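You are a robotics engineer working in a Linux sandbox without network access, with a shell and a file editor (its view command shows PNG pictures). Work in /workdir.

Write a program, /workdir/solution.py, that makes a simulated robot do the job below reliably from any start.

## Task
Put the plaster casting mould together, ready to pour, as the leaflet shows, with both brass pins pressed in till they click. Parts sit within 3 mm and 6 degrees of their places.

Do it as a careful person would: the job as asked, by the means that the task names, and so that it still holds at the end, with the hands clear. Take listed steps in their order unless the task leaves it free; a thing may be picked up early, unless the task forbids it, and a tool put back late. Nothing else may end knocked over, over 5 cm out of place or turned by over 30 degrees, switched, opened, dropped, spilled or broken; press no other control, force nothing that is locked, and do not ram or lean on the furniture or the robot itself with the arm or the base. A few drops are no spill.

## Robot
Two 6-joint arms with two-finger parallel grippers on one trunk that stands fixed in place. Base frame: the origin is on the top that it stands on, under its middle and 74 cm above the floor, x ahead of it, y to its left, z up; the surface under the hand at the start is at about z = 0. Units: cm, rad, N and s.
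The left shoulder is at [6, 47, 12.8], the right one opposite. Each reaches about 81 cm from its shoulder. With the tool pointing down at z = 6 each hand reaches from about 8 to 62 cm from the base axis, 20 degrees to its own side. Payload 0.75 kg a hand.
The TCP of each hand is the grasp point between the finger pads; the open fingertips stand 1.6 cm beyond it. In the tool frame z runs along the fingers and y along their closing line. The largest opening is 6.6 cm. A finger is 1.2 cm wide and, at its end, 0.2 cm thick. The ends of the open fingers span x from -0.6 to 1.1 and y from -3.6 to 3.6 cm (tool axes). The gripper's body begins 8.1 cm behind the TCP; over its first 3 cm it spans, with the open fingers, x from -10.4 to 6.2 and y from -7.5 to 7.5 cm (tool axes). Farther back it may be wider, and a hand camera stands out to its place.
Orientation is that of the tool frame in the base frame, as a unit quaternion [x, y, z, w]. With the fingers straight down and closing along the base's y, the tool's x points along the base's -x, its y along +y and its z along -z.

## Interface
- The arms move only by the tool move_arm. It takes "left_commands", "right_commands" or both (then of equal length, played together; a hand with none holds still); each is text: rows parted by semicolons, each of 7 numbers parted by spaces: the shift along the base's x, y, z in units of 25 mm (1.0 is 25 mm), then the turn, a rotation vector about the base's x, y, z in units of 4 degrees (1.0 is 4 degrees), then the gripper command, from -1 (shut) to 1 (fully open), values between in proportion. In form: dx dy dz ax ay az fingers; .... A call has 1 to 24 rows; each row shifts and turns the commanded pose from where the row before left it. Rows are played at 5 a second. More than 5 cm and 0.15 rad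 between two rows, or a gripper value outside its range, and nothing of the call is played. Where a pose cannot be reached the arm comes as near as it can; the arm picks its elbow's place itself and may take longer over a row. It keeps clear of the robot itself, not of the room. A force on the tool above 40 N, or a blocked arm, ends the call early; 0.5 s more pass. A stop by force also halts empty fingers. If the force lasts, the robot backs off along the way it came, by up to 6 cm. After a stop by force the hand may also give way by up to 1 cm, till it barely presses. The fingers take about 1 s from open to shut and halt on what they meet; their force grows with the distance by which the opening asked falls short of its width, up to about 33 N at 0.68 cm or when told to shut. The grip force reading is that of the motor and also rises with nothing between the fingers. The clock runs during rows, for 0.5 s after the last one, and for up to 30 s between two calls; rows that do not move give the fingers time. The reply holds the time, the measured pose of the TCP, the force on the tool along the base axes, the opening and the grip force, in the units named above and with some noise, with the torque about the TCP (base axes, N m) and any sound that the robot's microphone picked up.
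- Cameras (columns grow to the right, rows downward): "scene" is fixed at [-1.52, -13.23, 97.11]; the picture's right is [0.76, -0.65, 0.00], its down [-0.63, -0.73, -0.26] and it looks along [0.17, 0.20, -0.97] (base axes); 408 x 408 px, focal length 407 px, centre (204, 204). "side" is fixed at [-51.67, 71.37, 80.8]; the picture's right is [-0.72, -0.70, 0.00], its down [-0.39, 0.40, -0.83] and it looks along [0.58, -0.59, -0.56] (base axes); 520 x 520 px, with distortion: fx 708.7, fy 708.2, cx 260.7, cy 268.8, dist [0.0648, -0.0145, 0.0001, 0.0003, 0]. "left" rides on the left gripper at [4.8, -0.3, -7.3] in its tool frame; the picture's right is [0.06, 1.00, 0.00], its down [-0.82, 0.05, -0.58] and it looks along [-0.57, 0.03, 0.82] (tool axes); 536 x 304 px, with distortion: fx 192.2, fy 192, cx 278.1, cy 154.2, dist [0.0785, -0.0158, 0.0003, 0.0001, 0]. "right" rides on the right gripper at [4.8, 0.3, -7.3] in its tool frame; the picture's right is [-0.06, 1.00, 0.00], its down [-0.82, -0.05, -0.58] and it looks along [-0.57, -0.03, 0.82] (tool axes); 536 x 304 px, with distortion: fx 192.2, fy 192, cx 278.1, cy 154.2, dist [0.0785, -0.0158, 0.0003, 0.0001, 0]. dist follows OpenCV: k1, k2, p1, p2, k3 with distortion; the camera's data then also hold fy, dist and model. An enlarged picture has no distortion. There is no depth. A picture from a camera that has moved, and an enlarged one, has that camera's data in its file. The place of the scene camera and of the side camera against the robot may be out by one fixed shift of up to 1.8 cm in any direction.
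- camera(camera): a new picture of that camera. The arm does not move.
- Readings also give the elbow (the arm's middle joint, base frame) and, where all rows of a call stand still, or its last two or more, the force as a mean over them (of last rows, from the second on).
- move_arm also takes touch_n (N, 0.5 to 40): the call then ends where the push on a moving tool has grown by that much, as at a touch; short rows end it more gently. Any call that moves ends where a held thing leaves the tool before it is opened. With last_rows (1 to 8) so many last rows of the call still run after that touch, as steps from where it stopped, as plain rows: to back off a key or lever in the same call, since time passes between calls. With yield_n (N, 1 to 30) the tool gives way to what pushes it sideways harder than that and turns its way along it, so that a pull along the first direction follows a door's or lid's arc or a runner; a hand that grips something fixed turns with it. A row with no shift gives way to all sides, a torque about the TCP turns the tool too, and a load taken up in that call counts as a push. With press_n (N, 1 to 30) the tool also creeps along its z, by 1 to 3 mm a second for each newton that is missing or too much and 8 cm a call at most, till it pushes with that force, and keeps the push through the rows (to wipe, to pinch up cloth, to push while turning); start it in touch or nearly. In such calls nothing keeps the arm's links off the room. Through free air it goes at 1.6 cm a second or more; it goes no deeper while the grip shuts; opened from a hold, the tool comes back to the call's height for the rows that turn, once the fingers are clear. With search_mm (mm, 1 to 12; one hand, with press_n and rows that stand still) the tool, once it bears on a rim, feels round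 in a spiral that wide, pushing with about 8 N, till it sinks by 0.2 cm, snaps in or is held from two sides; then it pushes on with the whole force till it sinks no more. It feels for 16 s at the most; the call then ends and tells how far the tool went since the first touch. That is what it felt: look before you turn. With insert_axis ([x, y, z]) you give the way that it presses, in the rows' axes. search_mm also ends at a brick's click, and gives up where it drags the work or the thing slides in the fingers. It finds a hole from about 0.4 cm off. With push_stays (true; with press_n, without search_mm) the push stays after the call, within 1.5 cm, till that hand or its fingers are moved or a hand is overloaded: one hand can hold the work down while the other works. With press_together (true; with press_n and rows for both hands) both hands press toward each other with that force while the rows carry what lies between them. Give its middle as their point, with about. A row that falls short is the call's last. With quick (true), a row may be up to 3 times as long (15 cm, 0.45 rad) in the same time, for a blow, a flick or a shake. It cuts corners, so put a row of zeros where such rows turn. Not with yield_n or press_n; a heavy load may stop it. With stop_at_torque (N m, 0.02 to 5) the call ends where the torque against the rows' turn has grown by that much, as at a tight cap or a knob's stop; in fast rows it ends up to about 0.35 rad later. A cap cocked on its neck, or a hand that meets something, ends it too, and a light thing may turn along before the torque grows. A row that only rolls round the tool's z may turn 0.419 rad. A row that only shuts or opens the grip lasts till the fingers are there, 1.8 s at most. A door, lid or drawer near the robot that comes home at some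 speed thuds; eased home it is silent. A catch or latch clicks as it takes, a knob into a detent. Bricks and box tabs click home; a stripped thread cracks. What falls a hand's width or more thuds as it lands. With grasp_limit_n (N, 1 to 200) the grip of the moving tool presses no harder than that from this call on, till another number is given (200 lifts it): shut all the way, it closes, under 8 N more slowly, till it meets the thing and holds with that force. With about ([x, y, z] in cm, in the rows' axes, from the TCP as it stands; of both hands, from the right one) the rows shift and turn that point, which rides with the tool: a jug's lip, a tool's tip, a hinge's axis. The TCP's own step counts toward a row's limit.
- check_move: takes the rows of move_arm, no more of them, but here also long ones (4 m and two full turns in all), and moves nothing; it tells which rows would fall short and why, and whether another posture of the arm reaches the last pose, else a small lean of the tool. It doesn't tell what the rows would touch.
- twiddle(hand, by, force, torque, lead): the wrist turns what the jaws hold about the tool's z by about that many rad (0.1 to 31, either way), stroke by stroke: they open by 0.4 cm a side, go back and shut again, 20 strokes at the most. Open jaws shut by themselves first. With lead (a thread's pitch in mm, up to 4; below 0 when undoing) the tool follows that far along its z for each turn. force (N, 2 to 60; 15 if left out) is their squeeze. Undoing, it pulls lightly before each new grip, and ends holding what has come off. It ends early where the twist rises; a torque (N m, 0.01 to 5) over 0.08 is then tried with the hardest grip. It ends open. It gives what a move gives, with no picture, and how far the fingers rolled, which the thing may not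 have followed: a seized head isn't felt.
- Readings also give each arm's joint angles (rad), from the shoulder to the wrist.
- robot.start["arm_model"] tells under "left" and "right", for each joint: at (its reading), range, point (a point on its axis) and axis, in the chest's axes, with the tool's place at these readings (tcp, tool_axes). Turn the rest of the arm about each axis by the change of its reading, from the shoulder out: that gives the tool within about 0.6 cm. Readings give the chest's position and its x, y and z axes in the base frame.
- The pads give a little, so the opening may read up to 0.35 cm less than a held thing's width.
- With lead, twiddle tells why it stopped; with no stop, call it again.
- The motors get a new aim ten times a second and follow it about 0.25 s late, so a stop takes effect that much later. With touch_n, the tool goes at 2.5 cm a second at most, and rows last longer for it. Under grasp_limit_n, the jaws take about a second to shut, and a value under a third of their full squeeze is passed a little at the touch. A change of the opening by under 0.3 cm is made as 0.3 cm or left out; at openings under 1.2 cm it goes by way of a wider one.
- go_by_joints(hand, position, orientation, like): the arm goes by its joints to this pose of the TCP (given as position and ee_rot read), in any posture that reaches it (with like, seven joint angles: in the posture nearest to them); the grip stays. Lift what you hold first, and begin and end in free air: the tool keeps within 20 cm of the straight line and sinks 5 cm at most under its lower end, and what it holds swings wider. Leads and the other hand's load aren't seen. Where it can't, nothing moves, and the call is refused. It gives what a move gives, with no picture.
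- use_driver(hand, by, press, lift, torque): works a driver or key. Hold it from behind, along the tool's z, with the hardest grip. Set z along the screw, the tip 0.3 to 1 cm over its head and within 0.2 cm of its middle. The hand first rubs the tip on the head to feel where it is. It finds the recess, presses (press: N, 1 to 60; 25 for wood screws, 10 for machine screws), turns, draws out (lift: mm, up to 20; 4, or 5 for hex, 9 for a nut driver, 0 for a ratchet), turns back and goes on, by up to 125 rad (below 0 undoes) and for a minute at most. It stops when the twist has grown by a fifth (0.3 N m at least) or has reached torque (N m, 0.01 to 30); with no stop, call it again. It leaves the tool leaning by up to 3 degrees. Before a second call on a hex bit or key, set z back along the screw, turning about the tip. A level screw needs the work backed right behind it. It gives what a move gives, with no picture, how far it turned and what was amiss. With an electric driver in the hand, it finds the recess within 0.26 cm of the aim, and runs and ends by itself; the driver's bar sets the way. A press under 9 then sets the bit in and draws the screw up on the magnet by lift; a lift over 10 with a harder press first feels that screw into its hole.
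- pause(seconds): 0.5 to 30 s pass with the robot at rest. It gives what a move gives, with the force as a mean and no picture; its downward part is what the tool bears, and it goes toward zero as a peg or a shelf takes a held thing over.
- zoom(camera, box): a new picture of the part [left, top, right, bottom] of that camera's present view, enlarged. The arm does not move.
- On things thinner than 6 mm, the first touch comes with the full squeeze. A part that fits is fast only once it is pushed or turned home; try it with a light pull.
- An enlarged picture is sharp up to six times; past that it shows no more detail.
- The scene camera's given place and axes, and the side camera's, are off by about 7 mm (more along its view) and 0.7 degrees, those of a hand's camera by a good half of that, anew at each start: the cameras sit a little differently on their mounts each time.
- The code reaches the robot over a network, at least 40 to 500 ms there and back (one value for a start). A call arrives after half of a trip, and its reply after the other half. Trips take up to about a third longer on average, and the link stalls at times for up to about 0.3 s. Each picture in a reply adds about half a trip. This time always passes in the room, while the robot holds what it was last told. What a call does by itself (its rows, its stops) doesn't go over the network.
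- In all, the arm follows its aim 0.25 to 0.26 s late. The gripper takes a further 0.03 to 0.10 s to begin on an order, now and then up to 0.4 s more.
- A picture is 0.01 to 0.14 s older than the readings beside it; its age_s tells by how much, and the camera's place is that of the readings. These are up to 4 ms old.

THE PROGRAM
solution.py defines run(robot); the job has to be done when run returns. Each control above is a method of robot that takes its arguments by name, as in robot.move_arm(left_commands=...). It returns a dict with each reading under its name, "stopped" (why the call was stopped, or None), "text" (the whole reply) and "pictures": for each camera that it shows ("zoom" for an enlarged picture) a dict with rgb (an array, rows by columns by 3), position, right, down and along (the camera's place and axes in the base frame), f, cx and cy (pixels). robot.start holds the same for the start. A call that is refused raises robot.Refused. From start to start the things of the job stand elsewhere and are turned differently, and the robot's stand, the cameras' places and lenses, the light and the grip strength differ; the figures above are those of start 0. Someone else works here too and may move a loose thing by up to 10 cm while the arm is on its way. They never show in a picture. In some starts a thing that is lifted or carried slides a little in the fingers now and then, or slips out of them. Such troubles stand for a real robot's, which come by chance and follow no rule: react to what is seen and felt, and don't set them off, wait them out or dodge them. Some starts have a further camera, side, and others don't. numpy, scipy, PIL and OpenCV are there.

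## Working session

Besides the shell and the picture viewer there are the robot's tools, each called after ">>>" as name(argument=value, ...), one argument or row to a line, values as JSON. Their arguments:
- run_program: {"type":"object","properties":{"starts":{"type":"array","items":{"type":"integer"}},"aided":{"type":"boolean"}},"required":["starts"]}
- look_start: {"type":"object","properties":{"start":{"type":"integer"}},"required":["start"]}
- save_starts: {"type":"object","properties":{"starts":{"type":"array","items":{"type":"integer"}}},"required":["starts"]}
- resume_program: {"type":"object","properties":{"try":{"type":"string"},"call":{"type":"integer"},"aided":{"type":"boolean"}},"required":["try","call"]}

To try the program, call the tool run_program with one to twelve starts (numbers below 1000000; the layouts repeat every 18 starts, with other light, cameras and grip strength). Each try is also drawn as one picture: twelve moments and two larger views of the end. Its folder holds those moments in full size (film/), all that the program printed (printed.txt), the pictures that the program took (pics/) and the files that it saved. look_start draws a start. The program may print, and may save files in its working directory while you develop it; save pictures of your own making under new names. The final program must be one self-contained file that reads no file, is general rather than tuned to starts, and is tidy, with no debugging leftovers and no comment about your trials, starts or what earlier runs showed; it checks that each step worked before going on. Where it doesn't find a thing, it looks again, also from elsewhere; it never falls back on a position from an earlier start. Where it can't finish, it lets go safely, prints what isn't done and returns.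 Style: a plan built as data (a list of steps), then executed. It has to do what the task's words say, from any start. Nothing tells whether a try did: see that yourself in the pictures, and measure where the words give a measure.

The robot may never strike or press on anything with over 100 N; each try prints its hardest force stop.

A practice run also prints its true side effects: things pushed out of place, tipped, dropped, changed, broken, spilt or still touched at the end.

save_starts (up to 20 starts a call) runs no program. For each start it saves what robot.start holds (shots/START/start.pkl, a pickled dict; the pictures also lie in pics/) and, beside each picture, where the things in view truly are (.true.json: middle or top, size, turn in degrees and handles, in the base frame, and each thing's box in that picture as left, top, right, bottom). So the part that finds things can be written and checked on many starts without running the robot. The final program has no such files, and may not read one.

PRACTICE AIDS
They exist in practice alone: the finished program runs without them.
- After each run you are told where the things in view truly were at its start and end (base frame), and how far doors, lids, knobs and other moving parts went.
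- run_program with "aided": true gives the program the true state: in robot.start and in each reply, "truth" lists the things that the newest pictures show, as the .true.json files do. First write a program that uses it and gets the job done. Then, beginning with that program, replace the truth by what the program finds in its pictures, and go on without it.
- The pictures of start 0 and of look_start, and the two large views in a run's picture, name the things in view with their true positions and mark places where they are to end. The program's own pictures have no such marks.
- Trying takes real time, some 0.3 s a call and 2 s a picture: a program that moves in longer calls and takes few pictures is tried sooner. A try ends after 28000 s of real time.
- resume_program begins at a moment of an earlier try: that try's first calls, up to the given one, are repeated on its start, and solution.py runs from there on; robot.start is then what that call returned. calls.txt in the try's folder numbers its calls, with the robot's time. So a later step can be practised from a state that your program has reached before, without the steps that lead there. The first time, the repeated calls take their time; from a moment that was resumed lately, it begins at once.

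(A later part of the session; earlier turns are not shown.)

>>> run_program(
  starts=[3,8,6],
  aided=true,
)

```text
start 3: the program ran to its end; ended at 1340 s after 1021 calls; force stops 0; side effects: none; picture: runs/017_start3/film.png
truly, at the start (base frame, cm): mould foot middle [15.0, -2.5, 2.6], turned -90.0 degrees; mould half middle [10.1, -27.1, 6.3], turned -30.0 degrees; seam clamp middle [30.0, 33.5, 2.0], turned -68.0 degrees; mould half middle [14.8, 26.3, 6.3], turned 145.0 degrees; seam clamp middle [28.2, 24.8, 3.2], turned -82.0 degrees; plaster collar middle [33.5, -3.5, 2.4], turned 82.0 degrees; slip funnel middle [29.0, -26.1, 3.6], turned -161.0 degrees; locating pin middle [13.4, -12.6, 1.8], turned 161.0 degrees; locating pin middle [16.0, -16.4, 1.8], turned 175.0 degrees; mould leaflet middle [49.6, 2.7, 13.3], turned -89.0 degrees; mould ware board middle [19.0, -2.5, 1.9], turned -90.0 degrees; blue towel middle [37.7, 44.1, 1.9], its own corners [[43.4, 52.3, 0.1], [48.4, 37.6, 0.2], [38.8, 36.6, 2.9], [26.3, 48.1, 0.1]], 25% lying open; teal t-shirt middle [31.8, -51.5, 3.5], its own corners (two of the hem, then the upper outer ends) [[23.8, -50.9, 0.2], [31.7, -48.9, 0.1], [33.6, -61.3, 0.1], [25.8, -44.1, 0.3]], the middle of its top edge [41.1, -56.7, 0.2], 18% lying open
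truly, at the end (base frame, cm): mould foot middle [15.0, -2.4, 2.6], turned -90.0 degrees; mould half middle [15.0, -5.9, 9.1], turned -90.0 degrees; seam clamp middle [20.1, -2.4, 7.8], turned 90.0 degrees; mould half middle [14.9, 1.1, 9.1], turned 90.0 degrees; seam clamp middle [9.6, -2.4, 7.8], turned 90.0 degrees; plaster collar middle [14.9, -2.5, 15.1], turned 179.0 degrees; slip funnel middle [14.9, -2.7, 17.1], turned 159.0 degrees; locating pin middle [15.0, -7.8, 4.6], turned -107.0 degrees; locating pin middle [15.0, 3.0, 4.6], turned -29.0 degrees; teal t-shirt middle [32.1, -51.7, 3.3], its own corners (two of the hem, then the upper outer ends) [[23.8, -50.9, 0.2], [31.7, -48.9, 0.1], [33.6, -61.3, 0.1], [25.8, -44.1, 0.3]], the middle of its top edge [41.1, -56.7, 0.2], 18% lying open; blue towel middle [37.7, 44.1, 1.9], its own corners [[43.4, 52.3, 0.1], [48.4, 37.6, 0.2], [38.8, 36.6, 2.9], [26.3, 48.1, 0.1]], 25% lying open; folded teal t-shirt middle [15.5, -76.8, 3.1], turned -89.0 degrees; folded teal t-shirt middle [16.4, -76.3, 1.0], turned -91.0 degrees
Starting over from a fresh look: the second pin does not go in
The mould is together and ready to pour.
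cpu 72

start 8: the program ran to its end; ended at 592 s after 345 calls; force stops 0; side effects: mould half0 is still touched; picture: runs/017_start8/film.png
truly, at the start (base frame, cm): mould foot middle [15.0, -2.5, 2.6], turned -90.0 degrees; mould half middle [6.2, -18.1, 6.3], turned -128.0 degrees; seam clamp middle [20.6, 14.6, 3.2], turned 41.0 degrees; mould half middle [7.3, 25.9, 6.3], turned 50.0 degrees; seam clamp middle [26.6, 32.8, 2.0], turned -175.0 degrees; plaster collar middle [21.3, -23.5, 2.8], turned 73.0 degrees; slip funnel middle [29.1, -6.4, 3.6], turned 114.0 degrees; locating pin middle [20.4, -14.2, 1.8], turned 143.0 degrees; locating pin middle [25.1, 0.1, 1.8], turned -148.0 degrees; mould leaflet middle [46.8, -6.2, 13.3], turned -96.0 degrees; mould ware board middle [19.0, -2.5, 1.9], turned -90.0 degrees; blue towel middle [37.7, 44.1, 1.9], its own corners [[43.4, 52.3, 0.1], [48.4, 37.6, 0.2], [38.8, 36.6, 2.9], [26.3, 48.1, 0.1]], 25% lying open
truly, at the end (base frame, cm): mould foot middle [15.0, -2.5, 2.6], turned -90.0 degrees; mould half middle [6.2, -17.9, 10.2], turned -128.0 degrees; seam clamp middle [20.6, 14.6, 3.2], turned 41.0 degrees; mould half middle [14.9, 1.0, 9.1], turned 90.0 degrees; seam clamp middle [26.6, 32.8, 2.0], turned -175.0 degrees; plaster collar middle [21.3, -23.5, 2.8], turned 73.0 degrees; slip funnel middle [29.1, -6.4, 3.6], turned 114.0 degrees; locating pin middle [15.0, -7.9, 4.6], turned -62.0 degrees; locating pin middle [15.0, 2.9, 4.6], turned 1.0 degrees; mould ware board middle [19.0, -2.5, 1.9], turned -90.0 degrees; blue towel middle [37.7, 44.1, 1.9], its own corners [[43.4, 52.3, 0.1], [48.4, 37.6, 0.2], [38.8, 36.6, 2.9], [26.3, 48.1, 0.1]], 25% lying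 open; mould leaflet middle [46.8, -6.2, 13.3], turned -96.0 degrees; teal t-shirt middle [31.8, -51.5, 3.5], its own corners (two of the hem, then the upper outer ends) [[23.8, -50.9, 0.2], [31.7, -48.9, 0.1], [33.6, -61.3, 0.1], [25.8, -44.2, 0.3]], the middle of its top edge [41.1, -56.7, 0.2], 18% lying open
ting over from a fresh look: the right arm has no clear way
Starting over from a fresh look: the right arm has no clear way
Starting over from a fresh look: the right arm has no clear way
Starting over from a fresh look: the right arm has no clear way
Starting over from a fresh look: the right arm has no clear way
Starting over from a fresh look: the right arm has no clear way
Starting over from a fresh look: the right arm has no clear way
Starting over from a fresh look: the right arm has no clear way
Starting over from a fresh look: the right arm has no clear way
Starting over from a fresh look: the right arm has no clear way
Starting over from a fresh look: the right arm has no clear way
Starting over from a fresh look: the right arm has no clear way
Starting over from a fresh look: the right arm has no clear way
Starting over from a fresh look: the right arm has no clear way
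Starting over from a fresh look: the right arm has no clear way
Starting over from a fresh look: the right arm has no clear way
Starting over from a fresh look: the right arm has no clear way
Starting over from a fresh look: the right arm has no clear way
Starting over from a fresh look: the right arm has no clear way
Starting over from a fresh look: the right arm has no clear way
Starting over from a fresh look: the right arm has no clear way
Starting over from a fresh look: the right arm has no clear way
Starting over from a fresh look: the right arm has no clear way
Starting over from a fresh look: the right arm has no clear way
Starting over from a fresh look: the right arm has no clear way
Starting over from a fresh look: the right arm has no clear way
Starting over from a fresh look: the right arm has no clear way
Starting over from a fresh look: the right arm has no clear way
Starting over from a fresh look: the right arm has no clear way
Starting over from a fresh look: the right arm has no clear way
Starting over from a fresh look: the right arm has no clear way
Starting over from a fresh look: the right arm has no clear way
Starting over from a fresh look: the right arm has no clear way
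Starting over from a fresh look: the right arm has no clear way
Starting over from a fresh look: the right arm has no clear way
Starting over from a fresh look: the right arm has no clear way
Starting over from a fresh look: the right arm has no clear way
The right arm stays where it is: the right arm has no clear way
Not done: second half, first clamp, second clamp, collar, funnel
cpu 86

start 6: the program ran to its end; ended at 101 s after 39 calls; force stops 0; side effects: mould leaflet is still touched; picture: runs/017_start6/film.png
truly, at the start (base frame, cm): mould foot middle [55.5, -7.8, 2.6], turned 90.0 degrees; mould half middle [61.3, 8.2, 6.3], turned -128.0 degrees; seam clamp middle [41.6, -26.2, 3.2], turned -166.0 degrees; mould half middle [61.0, -32.7, 6.3], turned -152.0 degrees; seam clamp middle [39.9, -47.0, 0.9], turned -25.0 degrees; plaster collar middle [46.2, 10.2, 2.8], turned 0.0 degrees; slip funnel middle [39.3, -14.1, 3.6], turned 19.0 degrees; locating pin middle [35.4, -14.0, 0.6], turned 63.0 degrees; locating pin middle [43.9, 16.3, 1.8], turned 39.0 degrees; folded teal t-shirt middle [54.6, 66.8, 3.1], turned 91.0 degrees; folded teal t-shirt middle [53.7, 66.3, 1.0], turned 89.0 degrees; teal t-shirt middle [38.2, 41.5, 3.5], its own corners (two of the hem, then the upper outer ends) [[46.2, 40.9, 0.2], [38.3, 38.9, 0.1], [36.4, 51.3, 0.1], [44.2, 34.1, 0.3]], the middle of its top edge [28.9, 46.7, 0.2], 18% lying open; mould leaflet middle [22.6, -2.5, 13.3], turned 91.0 degrees; blue towel middle [32.3, -54.2, 1.9], its own corners [[26.6, -62.3, 0.1], [21.6, -47.6, 0.2], [31.1, -46.7, 2.8], [43.7, -58.5, 0.1]], 26% lying open; mould ware board middle [51.5, -7.8, 1.9], turned 90.0 degrees
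truly, at the end (base frame, cm): mould foot middle [55.5, -7.8, 2.6], turned 90.0 degrees; mould half middle [61.3, 8.2, 6.3], turned -128.0 degrees; seam clamp middle [41.6, -26.2, 3.2], turned -166.0 degrees; mould half middle [61.0, -32.7, 6.3], turned -152.0 degrees; seam clamp middle [39.9, -47.0, 0.9], turned -25.0 degrees; plaster collar middle [46.2, 10.2, 2.8], turned 0.0 degrees; slip funnel middle [39.3, -14.1, 3.6], turned 19.0 degrees; locating pin middle [35.4, -14.0, 0.6], turned 63.0 degrees; locating pin middle [43.9, 16.3, 1.8], turned 39.0 degrees; mould ware board middle [51.5, -7.8, 1.9], turned 90.0 degrees; mould leaflet middle [19.3, -4.6, 13.3], turned 97.0 degrees; blue towel middle [32.3, -54.2, 1.9], its own corners [[26.6, -62.3, 0.1], [21.6, -47.6, 0.2], [31.1, -46.7, 2.8], [43.7, -58.5, 0.1]], 26% lying open
Starting over from a fresh look: the left arm has no clear way
Starting over from a fresh look: the left arm has no clear way
Starting over from a fresh look: the left arm has no clear way
Starting over from a fresh look: the left arm has no clear way
Starting over from a fresh look: the left arm has no clear way
Starting over from a fresh look: the left arm has no clear way
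Starting over from a fresh look: the left arm has no clear way
Starting over from a fresh look: the left arm has no clear way
Starting over from a fresh look: the left arm has no clear way
Starting over from a fresh look: the left arm has no clear way
Starting over from a fresh look: the left arm has no clear way
Starting over from a fresh look: the left arm has no clear way
Starting over from a fresh look: the left arm has no clear way
Starting over from a fresh look: the left arm has no clear way
Starting over from a fresh look: the left arm has no clear way
Starting over from a fresh look: the left arm has no clear way
Starting over from a fresh look: the left arm has no clear way
Starting over from a fresh look: the left arm has no clear way
Starting over from a fresh look: the left arm has no clear way
Starting over from a fresh look: the left arm has no clear way
Starting over from a fresh look: the left arm has no clear way
Starting over from a fresh look: the left arm has no clear way
Starting over from a fresh look: the left arm has no clear way
Starting over from a fresh look: the left arm has no clear way
Starting over from a fresh look: the left arm has no clear way
Starting over from a fresh look: the left arm has no clear way
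Starting over from a fresh look: the left arm has no clear way
Starting over from a fresh look: the left arm has no clear way
Starting over from a fresh look: the left arm has no clear way
Starting over from a fresh look: the left arm has no clear way
Starting over from a fresh look: the left arm has no clear way
Starting over from a fresh look: the left arm has no clear way
Starting over from a fresh look: the left arm has no clear way
Starting over from a fresh look: the left arm has no clear way
Starting over from a fresh look: the left arm has no clear way
Starting over from a fresh look: the left arm has no clear way
Starting over from a fresh look: the left arm has no clear way
The left arm stays where it is: the left arm has no clear way
Not done: first pin, second pin, first half, second half, first clamp, second clamp, collar, funnel
cpu 89
```

```bash
cd /workdir && wc -l src/*.py && cat src/10_*.py src/20_*.py
```

```text
   196 src/10_geometry.py
   154 src/20_parts.py
   339 src/30_vision.py
   298 src/40_arm.py
   402 src/50_world.py
   201 src/60_planner.py
   320 src/70_skills.py
   155 src/80_main.py
  2065 total
import itertools
from dataclasses import dataclass, field

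import cv2
import numpy as np
from scipy.spatial import ConvexHull
from scipy.spatial.transform import Rotation

cv2.setNumThreads(1)


# ------------------------------------------------------------------ frames

X, Y, Z = np.eye(3)
DEG = np.pi / 180


def unit(v):
    v = np.asarray(v, float)
    return v / np.maximum(np.linalg.norm(v, axis=-1, keepdims=True), 1e-12)


def frame(rot=None, at=(0, 0, 0)):
    """A 4 x 4 pose from a rotation matrix and a position."""
    pose = np.eye(4)
    if rot is not None:
        pose[:3, :3] = rot
    pose[:3, 3] = at
    return pose


def shift(*v):
    return frame(at=np.ravel(v))


def turn(rotvec, about=(0, 0, 0)):
    """The rigid motion that turns by a rotation vector about a point."""
    rot = cv2.Rodrigues(np.array(rotvec, float))[0]
    return frame(rot, np.asarray(about) - rot @ about)


def inverse(pose):
    rot = np.swapaxes(pose[..., :3, :3], -1, -2)
    out = np.array(pose)
    out[..., :3, :3] = rot
    out[..., :3, 3] = -(rot @ pose[..., :3, 3:])[..., 0]
    return out


def moved(pose, points):
    """Points carried by one pose, or by each of a stack of poses."""
    points = np.asarray(points, float)
    if pose.ndim == 2:
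        return points @ pose[:3, :3].T + pose[:3, 3]
    return points @ np.swapaxes(pose[..., :3, :3], -1, -2) + pose[..., None, :3, 3]


def rotvec_of(pose):
    return Rotation.from_matrix(pose[..., :3, :3]).as_rotvec()


def angle_between(a, b):
    return np.arccos(np.clip(np.sum(unit(a) * unit(b), -1), -1, 1))


def swing(a, b):
    """The smallest rotation vector that takes direction a to direction b."""
    axis = np.cross(a, b)
    if np.linalg.norm(axis) < 1e-9:
        axis = np.cross(a, X if abs(unit(a)[0]) < 0.9 else Y)
    return unit(axis) * angle_between(a, b)


def gap(a, b):
    """Distance and angle between two poses."""
    return np.linalg.norm(a[:3, 3] - b[:3, 3]), np.linalg.norm(rotvec_of(inverse(a) @ b))


def blend(a, b, share):
    pose = turn(share * rotvec_of(b @ inverse(a)), a[:3, 3]) @ a
    pose[:3, 3] += share * (b[:3, 3] - a[:3, 3])
    return pose


def grid(*axes):
    return np.stack(np.meshgrid(*axes, indexing="ij"), -1).reshape(-1, len(axes))


# ------------------------------------------------------------------ shapes

def box(x, y, z):
    return grid(x, y, z).astype(float)


def prism(outline, z):
    return np.array([(*p, h) for p in outline for h in z], float)


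def ring(radius, z, centre=(0, 0), sides=32, arc=(0, 2 * np.pi)):
    a = np.linspace(*arc, sides + 1)
    return np.c_[centre[0] + radius * np.cos(a), centre[1] + radius * np.sin(a), np.full(sides + 1, z)]


def lathe(profile, **how):
    return np.vstack([ring(radius, z, **how) for radius, z in profile])


def along_line(a, b, step):
    n = max(1, round(np.linalg.norm(b - a) / step))
    return a + np.outer((np.arange(n) + 0.5) / n, b - a)


class Shape:
    """A union of convex solids, with sample points on the edges that a camera can see.

    `lines` are further edges (rims of holes), each a polyline with the normal of the face
    that it lies in; `hollow` tells which edge points of the solids are cut away.
    """

    def __init__(self, solids, lines=(), hollow=None, step=0.3):
        hulls = [ConvexHull(np.unique(np.round(s, 6), axis=0)) for s in solids]
        self.solids = [h.points[h.vertices] for h in hulls]
        self.planes = [h.equations[np.unique(np.round(h.equations, 4) + 0.0, axis=0, return_index=True)[1]]
                       for h in hulls]
        self.corners = np.vstack(self.solids)
        self.centre = (self.corners.min(0) + self.corners.max(0)) / 2
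        self.radius = np.linalg.norm(self.corners - self.centre, axis=1).max()
        rows = np.vstack([self._edge_samples(hull, k, step) for k, hull in enumerate(hulls)])
        if hollow:
            rows = rows[~hollow(rows[:, :3])]
        for line, normal in lines:
            for a, b in zip(line[:-1], line[1:]):
                rows = np.vstack([rows, self._samples(a, b, normal, normal, True, step)])
        self.points, self.tangents, self.left, self.right = np.split(rows[:, :12], 4, axis=1)
        self.sharp, self.lengths = rows[:, 12] > 0, rows[:, 13]
        dice = np.random.default_rng(0)
        shares = np.array([h.volume for h in hulls]) / sum(h.volume for h in hulls)
        self.inner = np.vstack([dice.dirichlet(np.full(len(s), 3 / len(s)), int(60 * share) + 1) @ s
                                for s, share in zip(self.solids, shares)])
        cloud = dice.uniform(self.corners.min(0) - 1, self.corners.max(0) + 1, (4000, 3))
        self.outer = cloud[np.abs(self.distance(cloud) - 0.5) < 0.2][:200]

    @staticmethod
    def _samples(a, b, left, right, sharp, step):
        points = along_line(a, b, step)
        rest = np.r_[unit(b - a), left, right, sharp, np.linalg.norm(b - a) / len(points)]
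        return np.c_[points, np.tile(rest, (len(points), 1))]

    def _edge_samples(self, hull, index, step):
        rows = []
        for i, j in ((i, j) for i, near in enumerate(hull.neighbors) for j in near if j > i):
            left, right = hull.equations[[i, j], :3]
            if left @ right < 0.9999:
                a, b = hull.points[np.intersect1d(hull.simplices[i], hull.simplices[j])]
                rows.append(self._samples(a, b, left, right, left @ right < 0.93, step))
        rows = np.vstack(rows)
        others = self.planes[:index] + self.planes[index + 1:]
        if not others:
            return rows
        points, left, right = rows[:, :3], rows[:, 6:9].copy(), rows[:, 9:12].copy()
        faces = []
        for own, other in ((left, right), (right, left)):
            outward = unit(other - own * np.sum(own * other, 1, keepdims=True)) * 0.03
            bare = self.distance(points - outward + 0.003 * own, others) > 0
            crease = self.distance(points + outward + 0.003 * own, others) < 0
            flush = self.distance(points + outward - 0.003 * own, others) < 0
            faces.append((bare, bare & (crease | ~flush)))
        (bare_left, edge_left), (bare_right, edge_right) = faces
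        rows[~bare_left, 6:9], rows[~bare_right, 9:12] = right[~bare_left], left[~bare_right]
        return rows[edge_left | edge_right]

    def distance(self, points, planes=None):
        """Signed distance to the surface (a lower bound outside), in the shape's own frame."""
        return np.min([(p[:, :3] @ points.T + p[:, 3:]).max(0) for p in planes or self.planes], axis=0)

    def hides(self, eye, points, slack=0.05, grow=0.0):
        """Which points lie behind the shape for an eye, both in the shape's own frame."""
        rays = points - eye
        end = 1 - slack / np.linalg.norm(rays, axis=1)
        hidden = np.zeros(len(points), bool)
        for planes in self.planes:
            rate = planes[:, :3] @ rays.T
            with np.errstate(divide="ignore", invalid="ignore"):
                t = (grow - 0.004 - planes[:, :3] @ eye - planes[:, 3])[:, None] / rate
            enter = np.where(rate < 0, t, 0).max(0)
            hidden |= (enter < np.where(rate >= 0, t, np.inf).min(0)) & (enter < end)
        return hidden

    def visible(self, eye):
        """Indices of the edge samples that an eye sees."""
        rays = eye - self.points
        left, right = np.sum(self.left * rays, 1) > 0, np.sum(self.right * rays, 1) > 0
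        index = np.flatnonzero(np.where(self.sharp, left | right, left != right))
        if len(self.planes) > 1:
            index = index[~self.hides(eye, self.points[index])]
        return index


# ------------------------------------------------------------------ the gripper

TIP = np.array([0.33, 0.0, 1.6])
WIDEST = 6.6
BLADE = np.vstack([box((-0.17, 0.83), (0, 0.1), (1.6,)), box((-1.84, 1.91), (0.43, 2.19), (-3.5,))])
KNUCKLE = np.vstack([BLADE[4:], box((-2.9, 3.0), (0.5, 2.65), (-4.5, -5.6)), box((-2.2, 2.2), (0.5, 2.6), (-7,))])
SIDES = (1, -1)
FINGERS = [Shape([BLADE * (1, side, 1), KNUCKLE * (1, side, 1)]) for side in SIDES]
BLADES = [Shape([BLADE * (1, side, 1)], step=0.2,
                hollow=lambda p: (p[:, 2] < -2.6) | ((p[:, 0] > 0.9) & (np.abs(p[:, 1]) < 0.4))) for side in SIDES]
PALM = Shape([box((-2.4, 2.4), (-7.5, 7.5), (-9.8, -7)), box((-3.5, 2.5), (-3.3, 3.3), (-23, -9.8)),
              box((-11.7, -3.5), (-2.6, 2.6), (-13.8, -9.2)), box((2.4, 6.3), (-1.3, 1.3), (-9, -7))], step=3)
LINK = Shape([box((-3, 3), (-3.8, 3.8), (-3, 32))], step=3)


def finger_points():
    """Points over the skin of one finger, at an opening of zero."""
    rows = []
    for z in (1.6, 0.9, 0.1, -0.9, -2.1, -3.5):
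        low_in, low_out, high_in, high_out = BLADE[:4] + (BLADE[4:] - BLADE[:4]) * (1.6 - z) / 5.1
        rows += [low_in, low_out, high_in, high_out, (low_out + high_out) / 2, (low_in + high_in) / 2]
    return np.vstack([rows, grid((-2.9, 0, 3.0), (0.5, 2.65), (-5,))])


FINGER_POINTS = finger_points()
PALM_BALLS = np.array([(x, y, -8.4, 1.6) for x in (-1.1, 1.1) for y in (-6.2, -3.1, 0, 3.1, 6.2)] + [
    (5.1, 0, -8, 1.4), (-9.2, -0.8, -11.4, 2.6), (-9.2, 0.8, -11.4, 2.6), (-5.3, 0, -12, 2.4),
    (0, 0, -12, 3.2), (0, 0, -16, 3.4), (0, 0, -20, 4.2)])


# ------------------------------------------------------------------ the things of the job

@dataclass
class Grasp:
    """The tool's pose in the part's frame, the width between the pads, and how much worse than the best it is."""
    pose: np.ndarray
    width: float
    cost: float

    @property
    def opening(self):
        return min(self.width + (1.2 if self.width > 4 else 0.9), WIDEST)


@dataclass(eq=False)
class Kind:
    name: str
    shape: Shape
    detail: float               # pixels to the centimetre that a search needs
    rests: list                 # the ways it lies: its own direction that points down, and the headings that differ
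    tint: tuple = None          # ranges of log(red / green) and log(green² / red / blue), against the foot's white
    tinted: Shape = None        # what has that tint, if not all of it
    twins: tuple = (np.eye(4),)
    is_round: bool = False
    grasps: list = field(default_factory=list)
    feel_down: float = 0.0      # how much deeper than a grasp says the fingertips feel for the table
    steady: int = 1             # how many of the ways it lies are fit for setting it down

    def __post_init__(self):
        self.tinted, self.tint_weight = self.tinted or self.shape, 1.0 if self.tint else 0.0

    @property
    def tilt(self):
        """How far from level it may be found: only the parts to be picked up lie about anyhow."""
        return 0.1 if self.grasps else 0.012


def pinches(spot, closing, width, leans, depth, cost=0.0, ahead=-Z):
    """Grasps that shut on a spot, the fingers pointing along `ahead` turned about the closing line."""
    grasps = []
    for lean, side in itertools.product(leans, SIDES):
        along = turn(closing * lean * DEG)[:3, :3] @ ahead
        rot = np.c_[np.cross(side * closing, along), side * closing, along]
        beyond = depth(lean * DEG) if callable(depth) else depth
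        grasps.append(Grasp(frame(rot, spot + beyond * along - rot @ TIP), width, cost + (lean / 90) ** 2))
    return grasps


def pin_depth(lean):
    """How far the fingertips can pass the axis of a lying pin and stay clear of the table."""
    return (0.48 - 0.5 * np.cos(lean)) / max(np.sin(lean), 0.2) if lean > 0.3 else 0.2


def half_shape():
    cavity = np.array([(1.8, 0), (2.5, 1.6), (2.6, 3.0), (2.0, 4.8), (1.1, 6.2), (1.1, 10.2)])
    arc = dict(sides=16, arc=(-np.pi / 2, np.pi / 2))
    body = prism([(0, -4), (2.6, -4), (4, -2.6), (4, 2.6), (2.6, 4), (0, 4)], (0, 6.2))
    neck = box((0, 2.6), (-2.6, 2.6), (6.2, 9.55))
    spigot = lathe([(1.7, 9.55), (1.7, 10.2)], **arc)
    lug = box((4, 7), (-1.6, 1.6), (0, 1.6))
    flange = np.vstack([box((0, 1.1), (4, 6.15), (0, 4.6)), box((0, 0.9), (4, 6.15), (5,))])
    lines = [(np.insert(cavity * (side, 1), 0, 0, axis=1), -X) for side in SIDES]
    lines += [(ring(1.1, 10.2, **arc), Z), (ring(0.7, 1.6, (PIN_SPACING, 0), sides=16), Z)]
    return Shape([body, neck, spigot, lug, flange, flange * (1, -1, 1)], lines, step=0.35,
                 hollow=lambda p: np.hypot(p[:, 0], p[:, 1]) < np.interp(p[:, 2], *cavity.T[::-1]) - 0.01)


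PIN_SPACING, FOOT_TOP, BOARD_TOP = 5.4, 2.8, 1.2
HALF_TURN = turn(Z * np.pi)
ALL_ROUND, HALF_ROUND, NO_HEADING = 2 * np.pi, np.pi, 0.0
HOLDERS = [box((-9, 1), (7.9, 11.1), (BOARD_TOP, 2.6)), box((6.3, 10.7), (6.3, 10.7), (BOARD_TOP, 3.8))]

FOOT = Kind("foot", Shape([box((-7.8, 7.8), (-6.6, 6.6), (0, FOOT_TOP))],
                          [(ring(0.64, FOOT_TOP, (side * PIN_SPACING, 0), sides=16), Z) for side in SIDES]
                          + [(ring(1.72, FOOT_TOP), Z)], step=0.4),
            3.0, [(-Z, HALF_ROUND)])

BOARD = Kind("board", Shape([box((-34, 34), (-13, 13), (0, BOARD_TOP)), *HOLDERS],
                            [(ring(0.66, 2.6, (x, 9.5), sides=12), Z) for x in (-7, -1)]
                            + [(ring(1.08, 3.8, (8.5, 8.5), sides=12), Z)], step=0.8),
             2.0, [(-Z, ALL_ROUND)], tint=((0.24, 0.55), (0.0, 0.25)), tinted=Shape(HOLDERS, step=5))

LEAFLET = Kind("leaflet", Shape([[(x, y, z) for x in (-20.8, 20.8)
                                  for y, z in ((-9.65, 0.45), (-9.35, 0.25), (5.4, 26.25), (5.7, 26.05))]], step=1.2),
               1.2, [(-Z, ALL_ROUND)], tint=((-0.03, 0.04), (-0.06, 0.05)))

PIN = Kind("pin", Shape([lathe([(0.45, 0), (0.6, 0.15), (0.6, 3.85), (0.45, 4)], sides=24)], step=0.15),
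           8.0, [(X, HALF_ROUND), (-Z, NO_HEADING)], tint=((0.05, 0.55), (0.36, 1.2)),
           twins=(np.eye(4), turn(Y * np.pi, 2 * Z)), is_round=True, feel_down=0.25,
           grasps=pinches(2.9 * Z, Y, 1.2, (0, 20, 30, 38, 45, 52, 60, 70), pin_depth)
           + pinches(2.9 * Z, Y, 1.2, (90,), pin_depth, 2.0) + pinches(2 * Z, Y, 1.2, (60, 90), pin_depth, 2.0))

HALF = Kind("half", half_shape(), 4.0,
            [(-Z, ALL_ROUND), (-X, ALL_ROUND), ((0.87, 0, 0.48), ALL_ROUND), ((0.6, 0.78, 0.15), ALL_ROUND),
             ((0.6, -0.78, 0.15), ALL_ROUND)],
            grasps=pinches(np.array([1.6, 0, 7.8]), Y, 5.2, range(-60, 61, 10), 0.7)
            + [grasp for side in SIDES for grasp in pinches(np.array([1.3, side * 1.85, 8.2]), X, 2.6,
                                                            side * np.array([0, -20, -40, -60, -90]), 0.6, 5.5)])

CLAMP = Kind("clamp", Shape([box((-1.55, 1.55), (-0.9, 0.9), (3.25, 4))]
                            + [box((side * 1.55, side * 1.2), (-0.9, 0.9), (0, 3.25)) for side in SIDES], step=0.2),
             7.0, [(-Z, HALF_ROUND), (X, ALL_ROUND), (Y, ALL_ROUND), (Z, HALF_ROUND)],
             tint=((-0.55, -0.12), (-0.35, 0.05)), twins=(np.eye(4), HALF_TURN), steady=3,
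             grasps=pinches(3.1 * Z, X, 3.1, (0, 15, 23, 30, 45, 60, 75, 90, -23, -45), 0.4)
             + pinches(3.4 * Z, X, 3.1, (0, 20, 25, 30, 35), 0.15, 0.7)
             + pinches(3.6 * Z, Y, 1.8, (0, 15, 30, 45, 60, 75, 90), 0.6, 0.5)
             + pinches(2 * Z, X, 3.1, (120, 135), 0.4, 2.0))

COLLAR = Kind("collar", Shape([lathe([(2.7, 0), (2.7, 3.2)])], [(ring(1.1, 3.2), Z)]),
              5.0, [(-Z, NO_HEADING), (X, HALF_ROUND)], is_round=True,
              grasps=pinches(1.7 * Z, Y, 5.4, (0, 15, 30, 45, 60), 0.7))

FUNNEL = Kind("funnel", Shape([lathe([(0.9, 0), (0.9, 1.8)], sides=24), lathe([(1.4, 1.8), (2.72, 3.4), (2.75, 4.75)])],
                              step=0.2),
              5.0, [(-Z, NO_HEADING), ((0.88, 0, -0.47), ALL_ROUND), (X, ALL_ROUND), (Z, NO_HEADING)],
              tint=((0.55, 3.0), (-3.0, -0.25)), is_round=True, steady=2,
              grasps=pinches(4.0 * Z, Y, 5.45, (0, 15, 30, 45, 60), 0.6)
              + pinches(4.0 * Z, Y, 5.45, (75, 90, 120, 135), 0.5, 2.0))

SEATS = {PIN: [(-7, 9.5, 1.4, 0.9), (-1, 9.5, 1.4, 0.9)], FUNNEL: [(8.5, 8.5, 1.8, 1.3)]}
PARTS = (FUNNEL, HALF, COLLAR, CLAMP, PIN)
WANTED = {FOOT: 1, BOARD: 1, LEAFLET: 1, FUNNEL: 1, HALF: 2, COLLAR: 1, CLAMP: 2, PIN: 2}
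```

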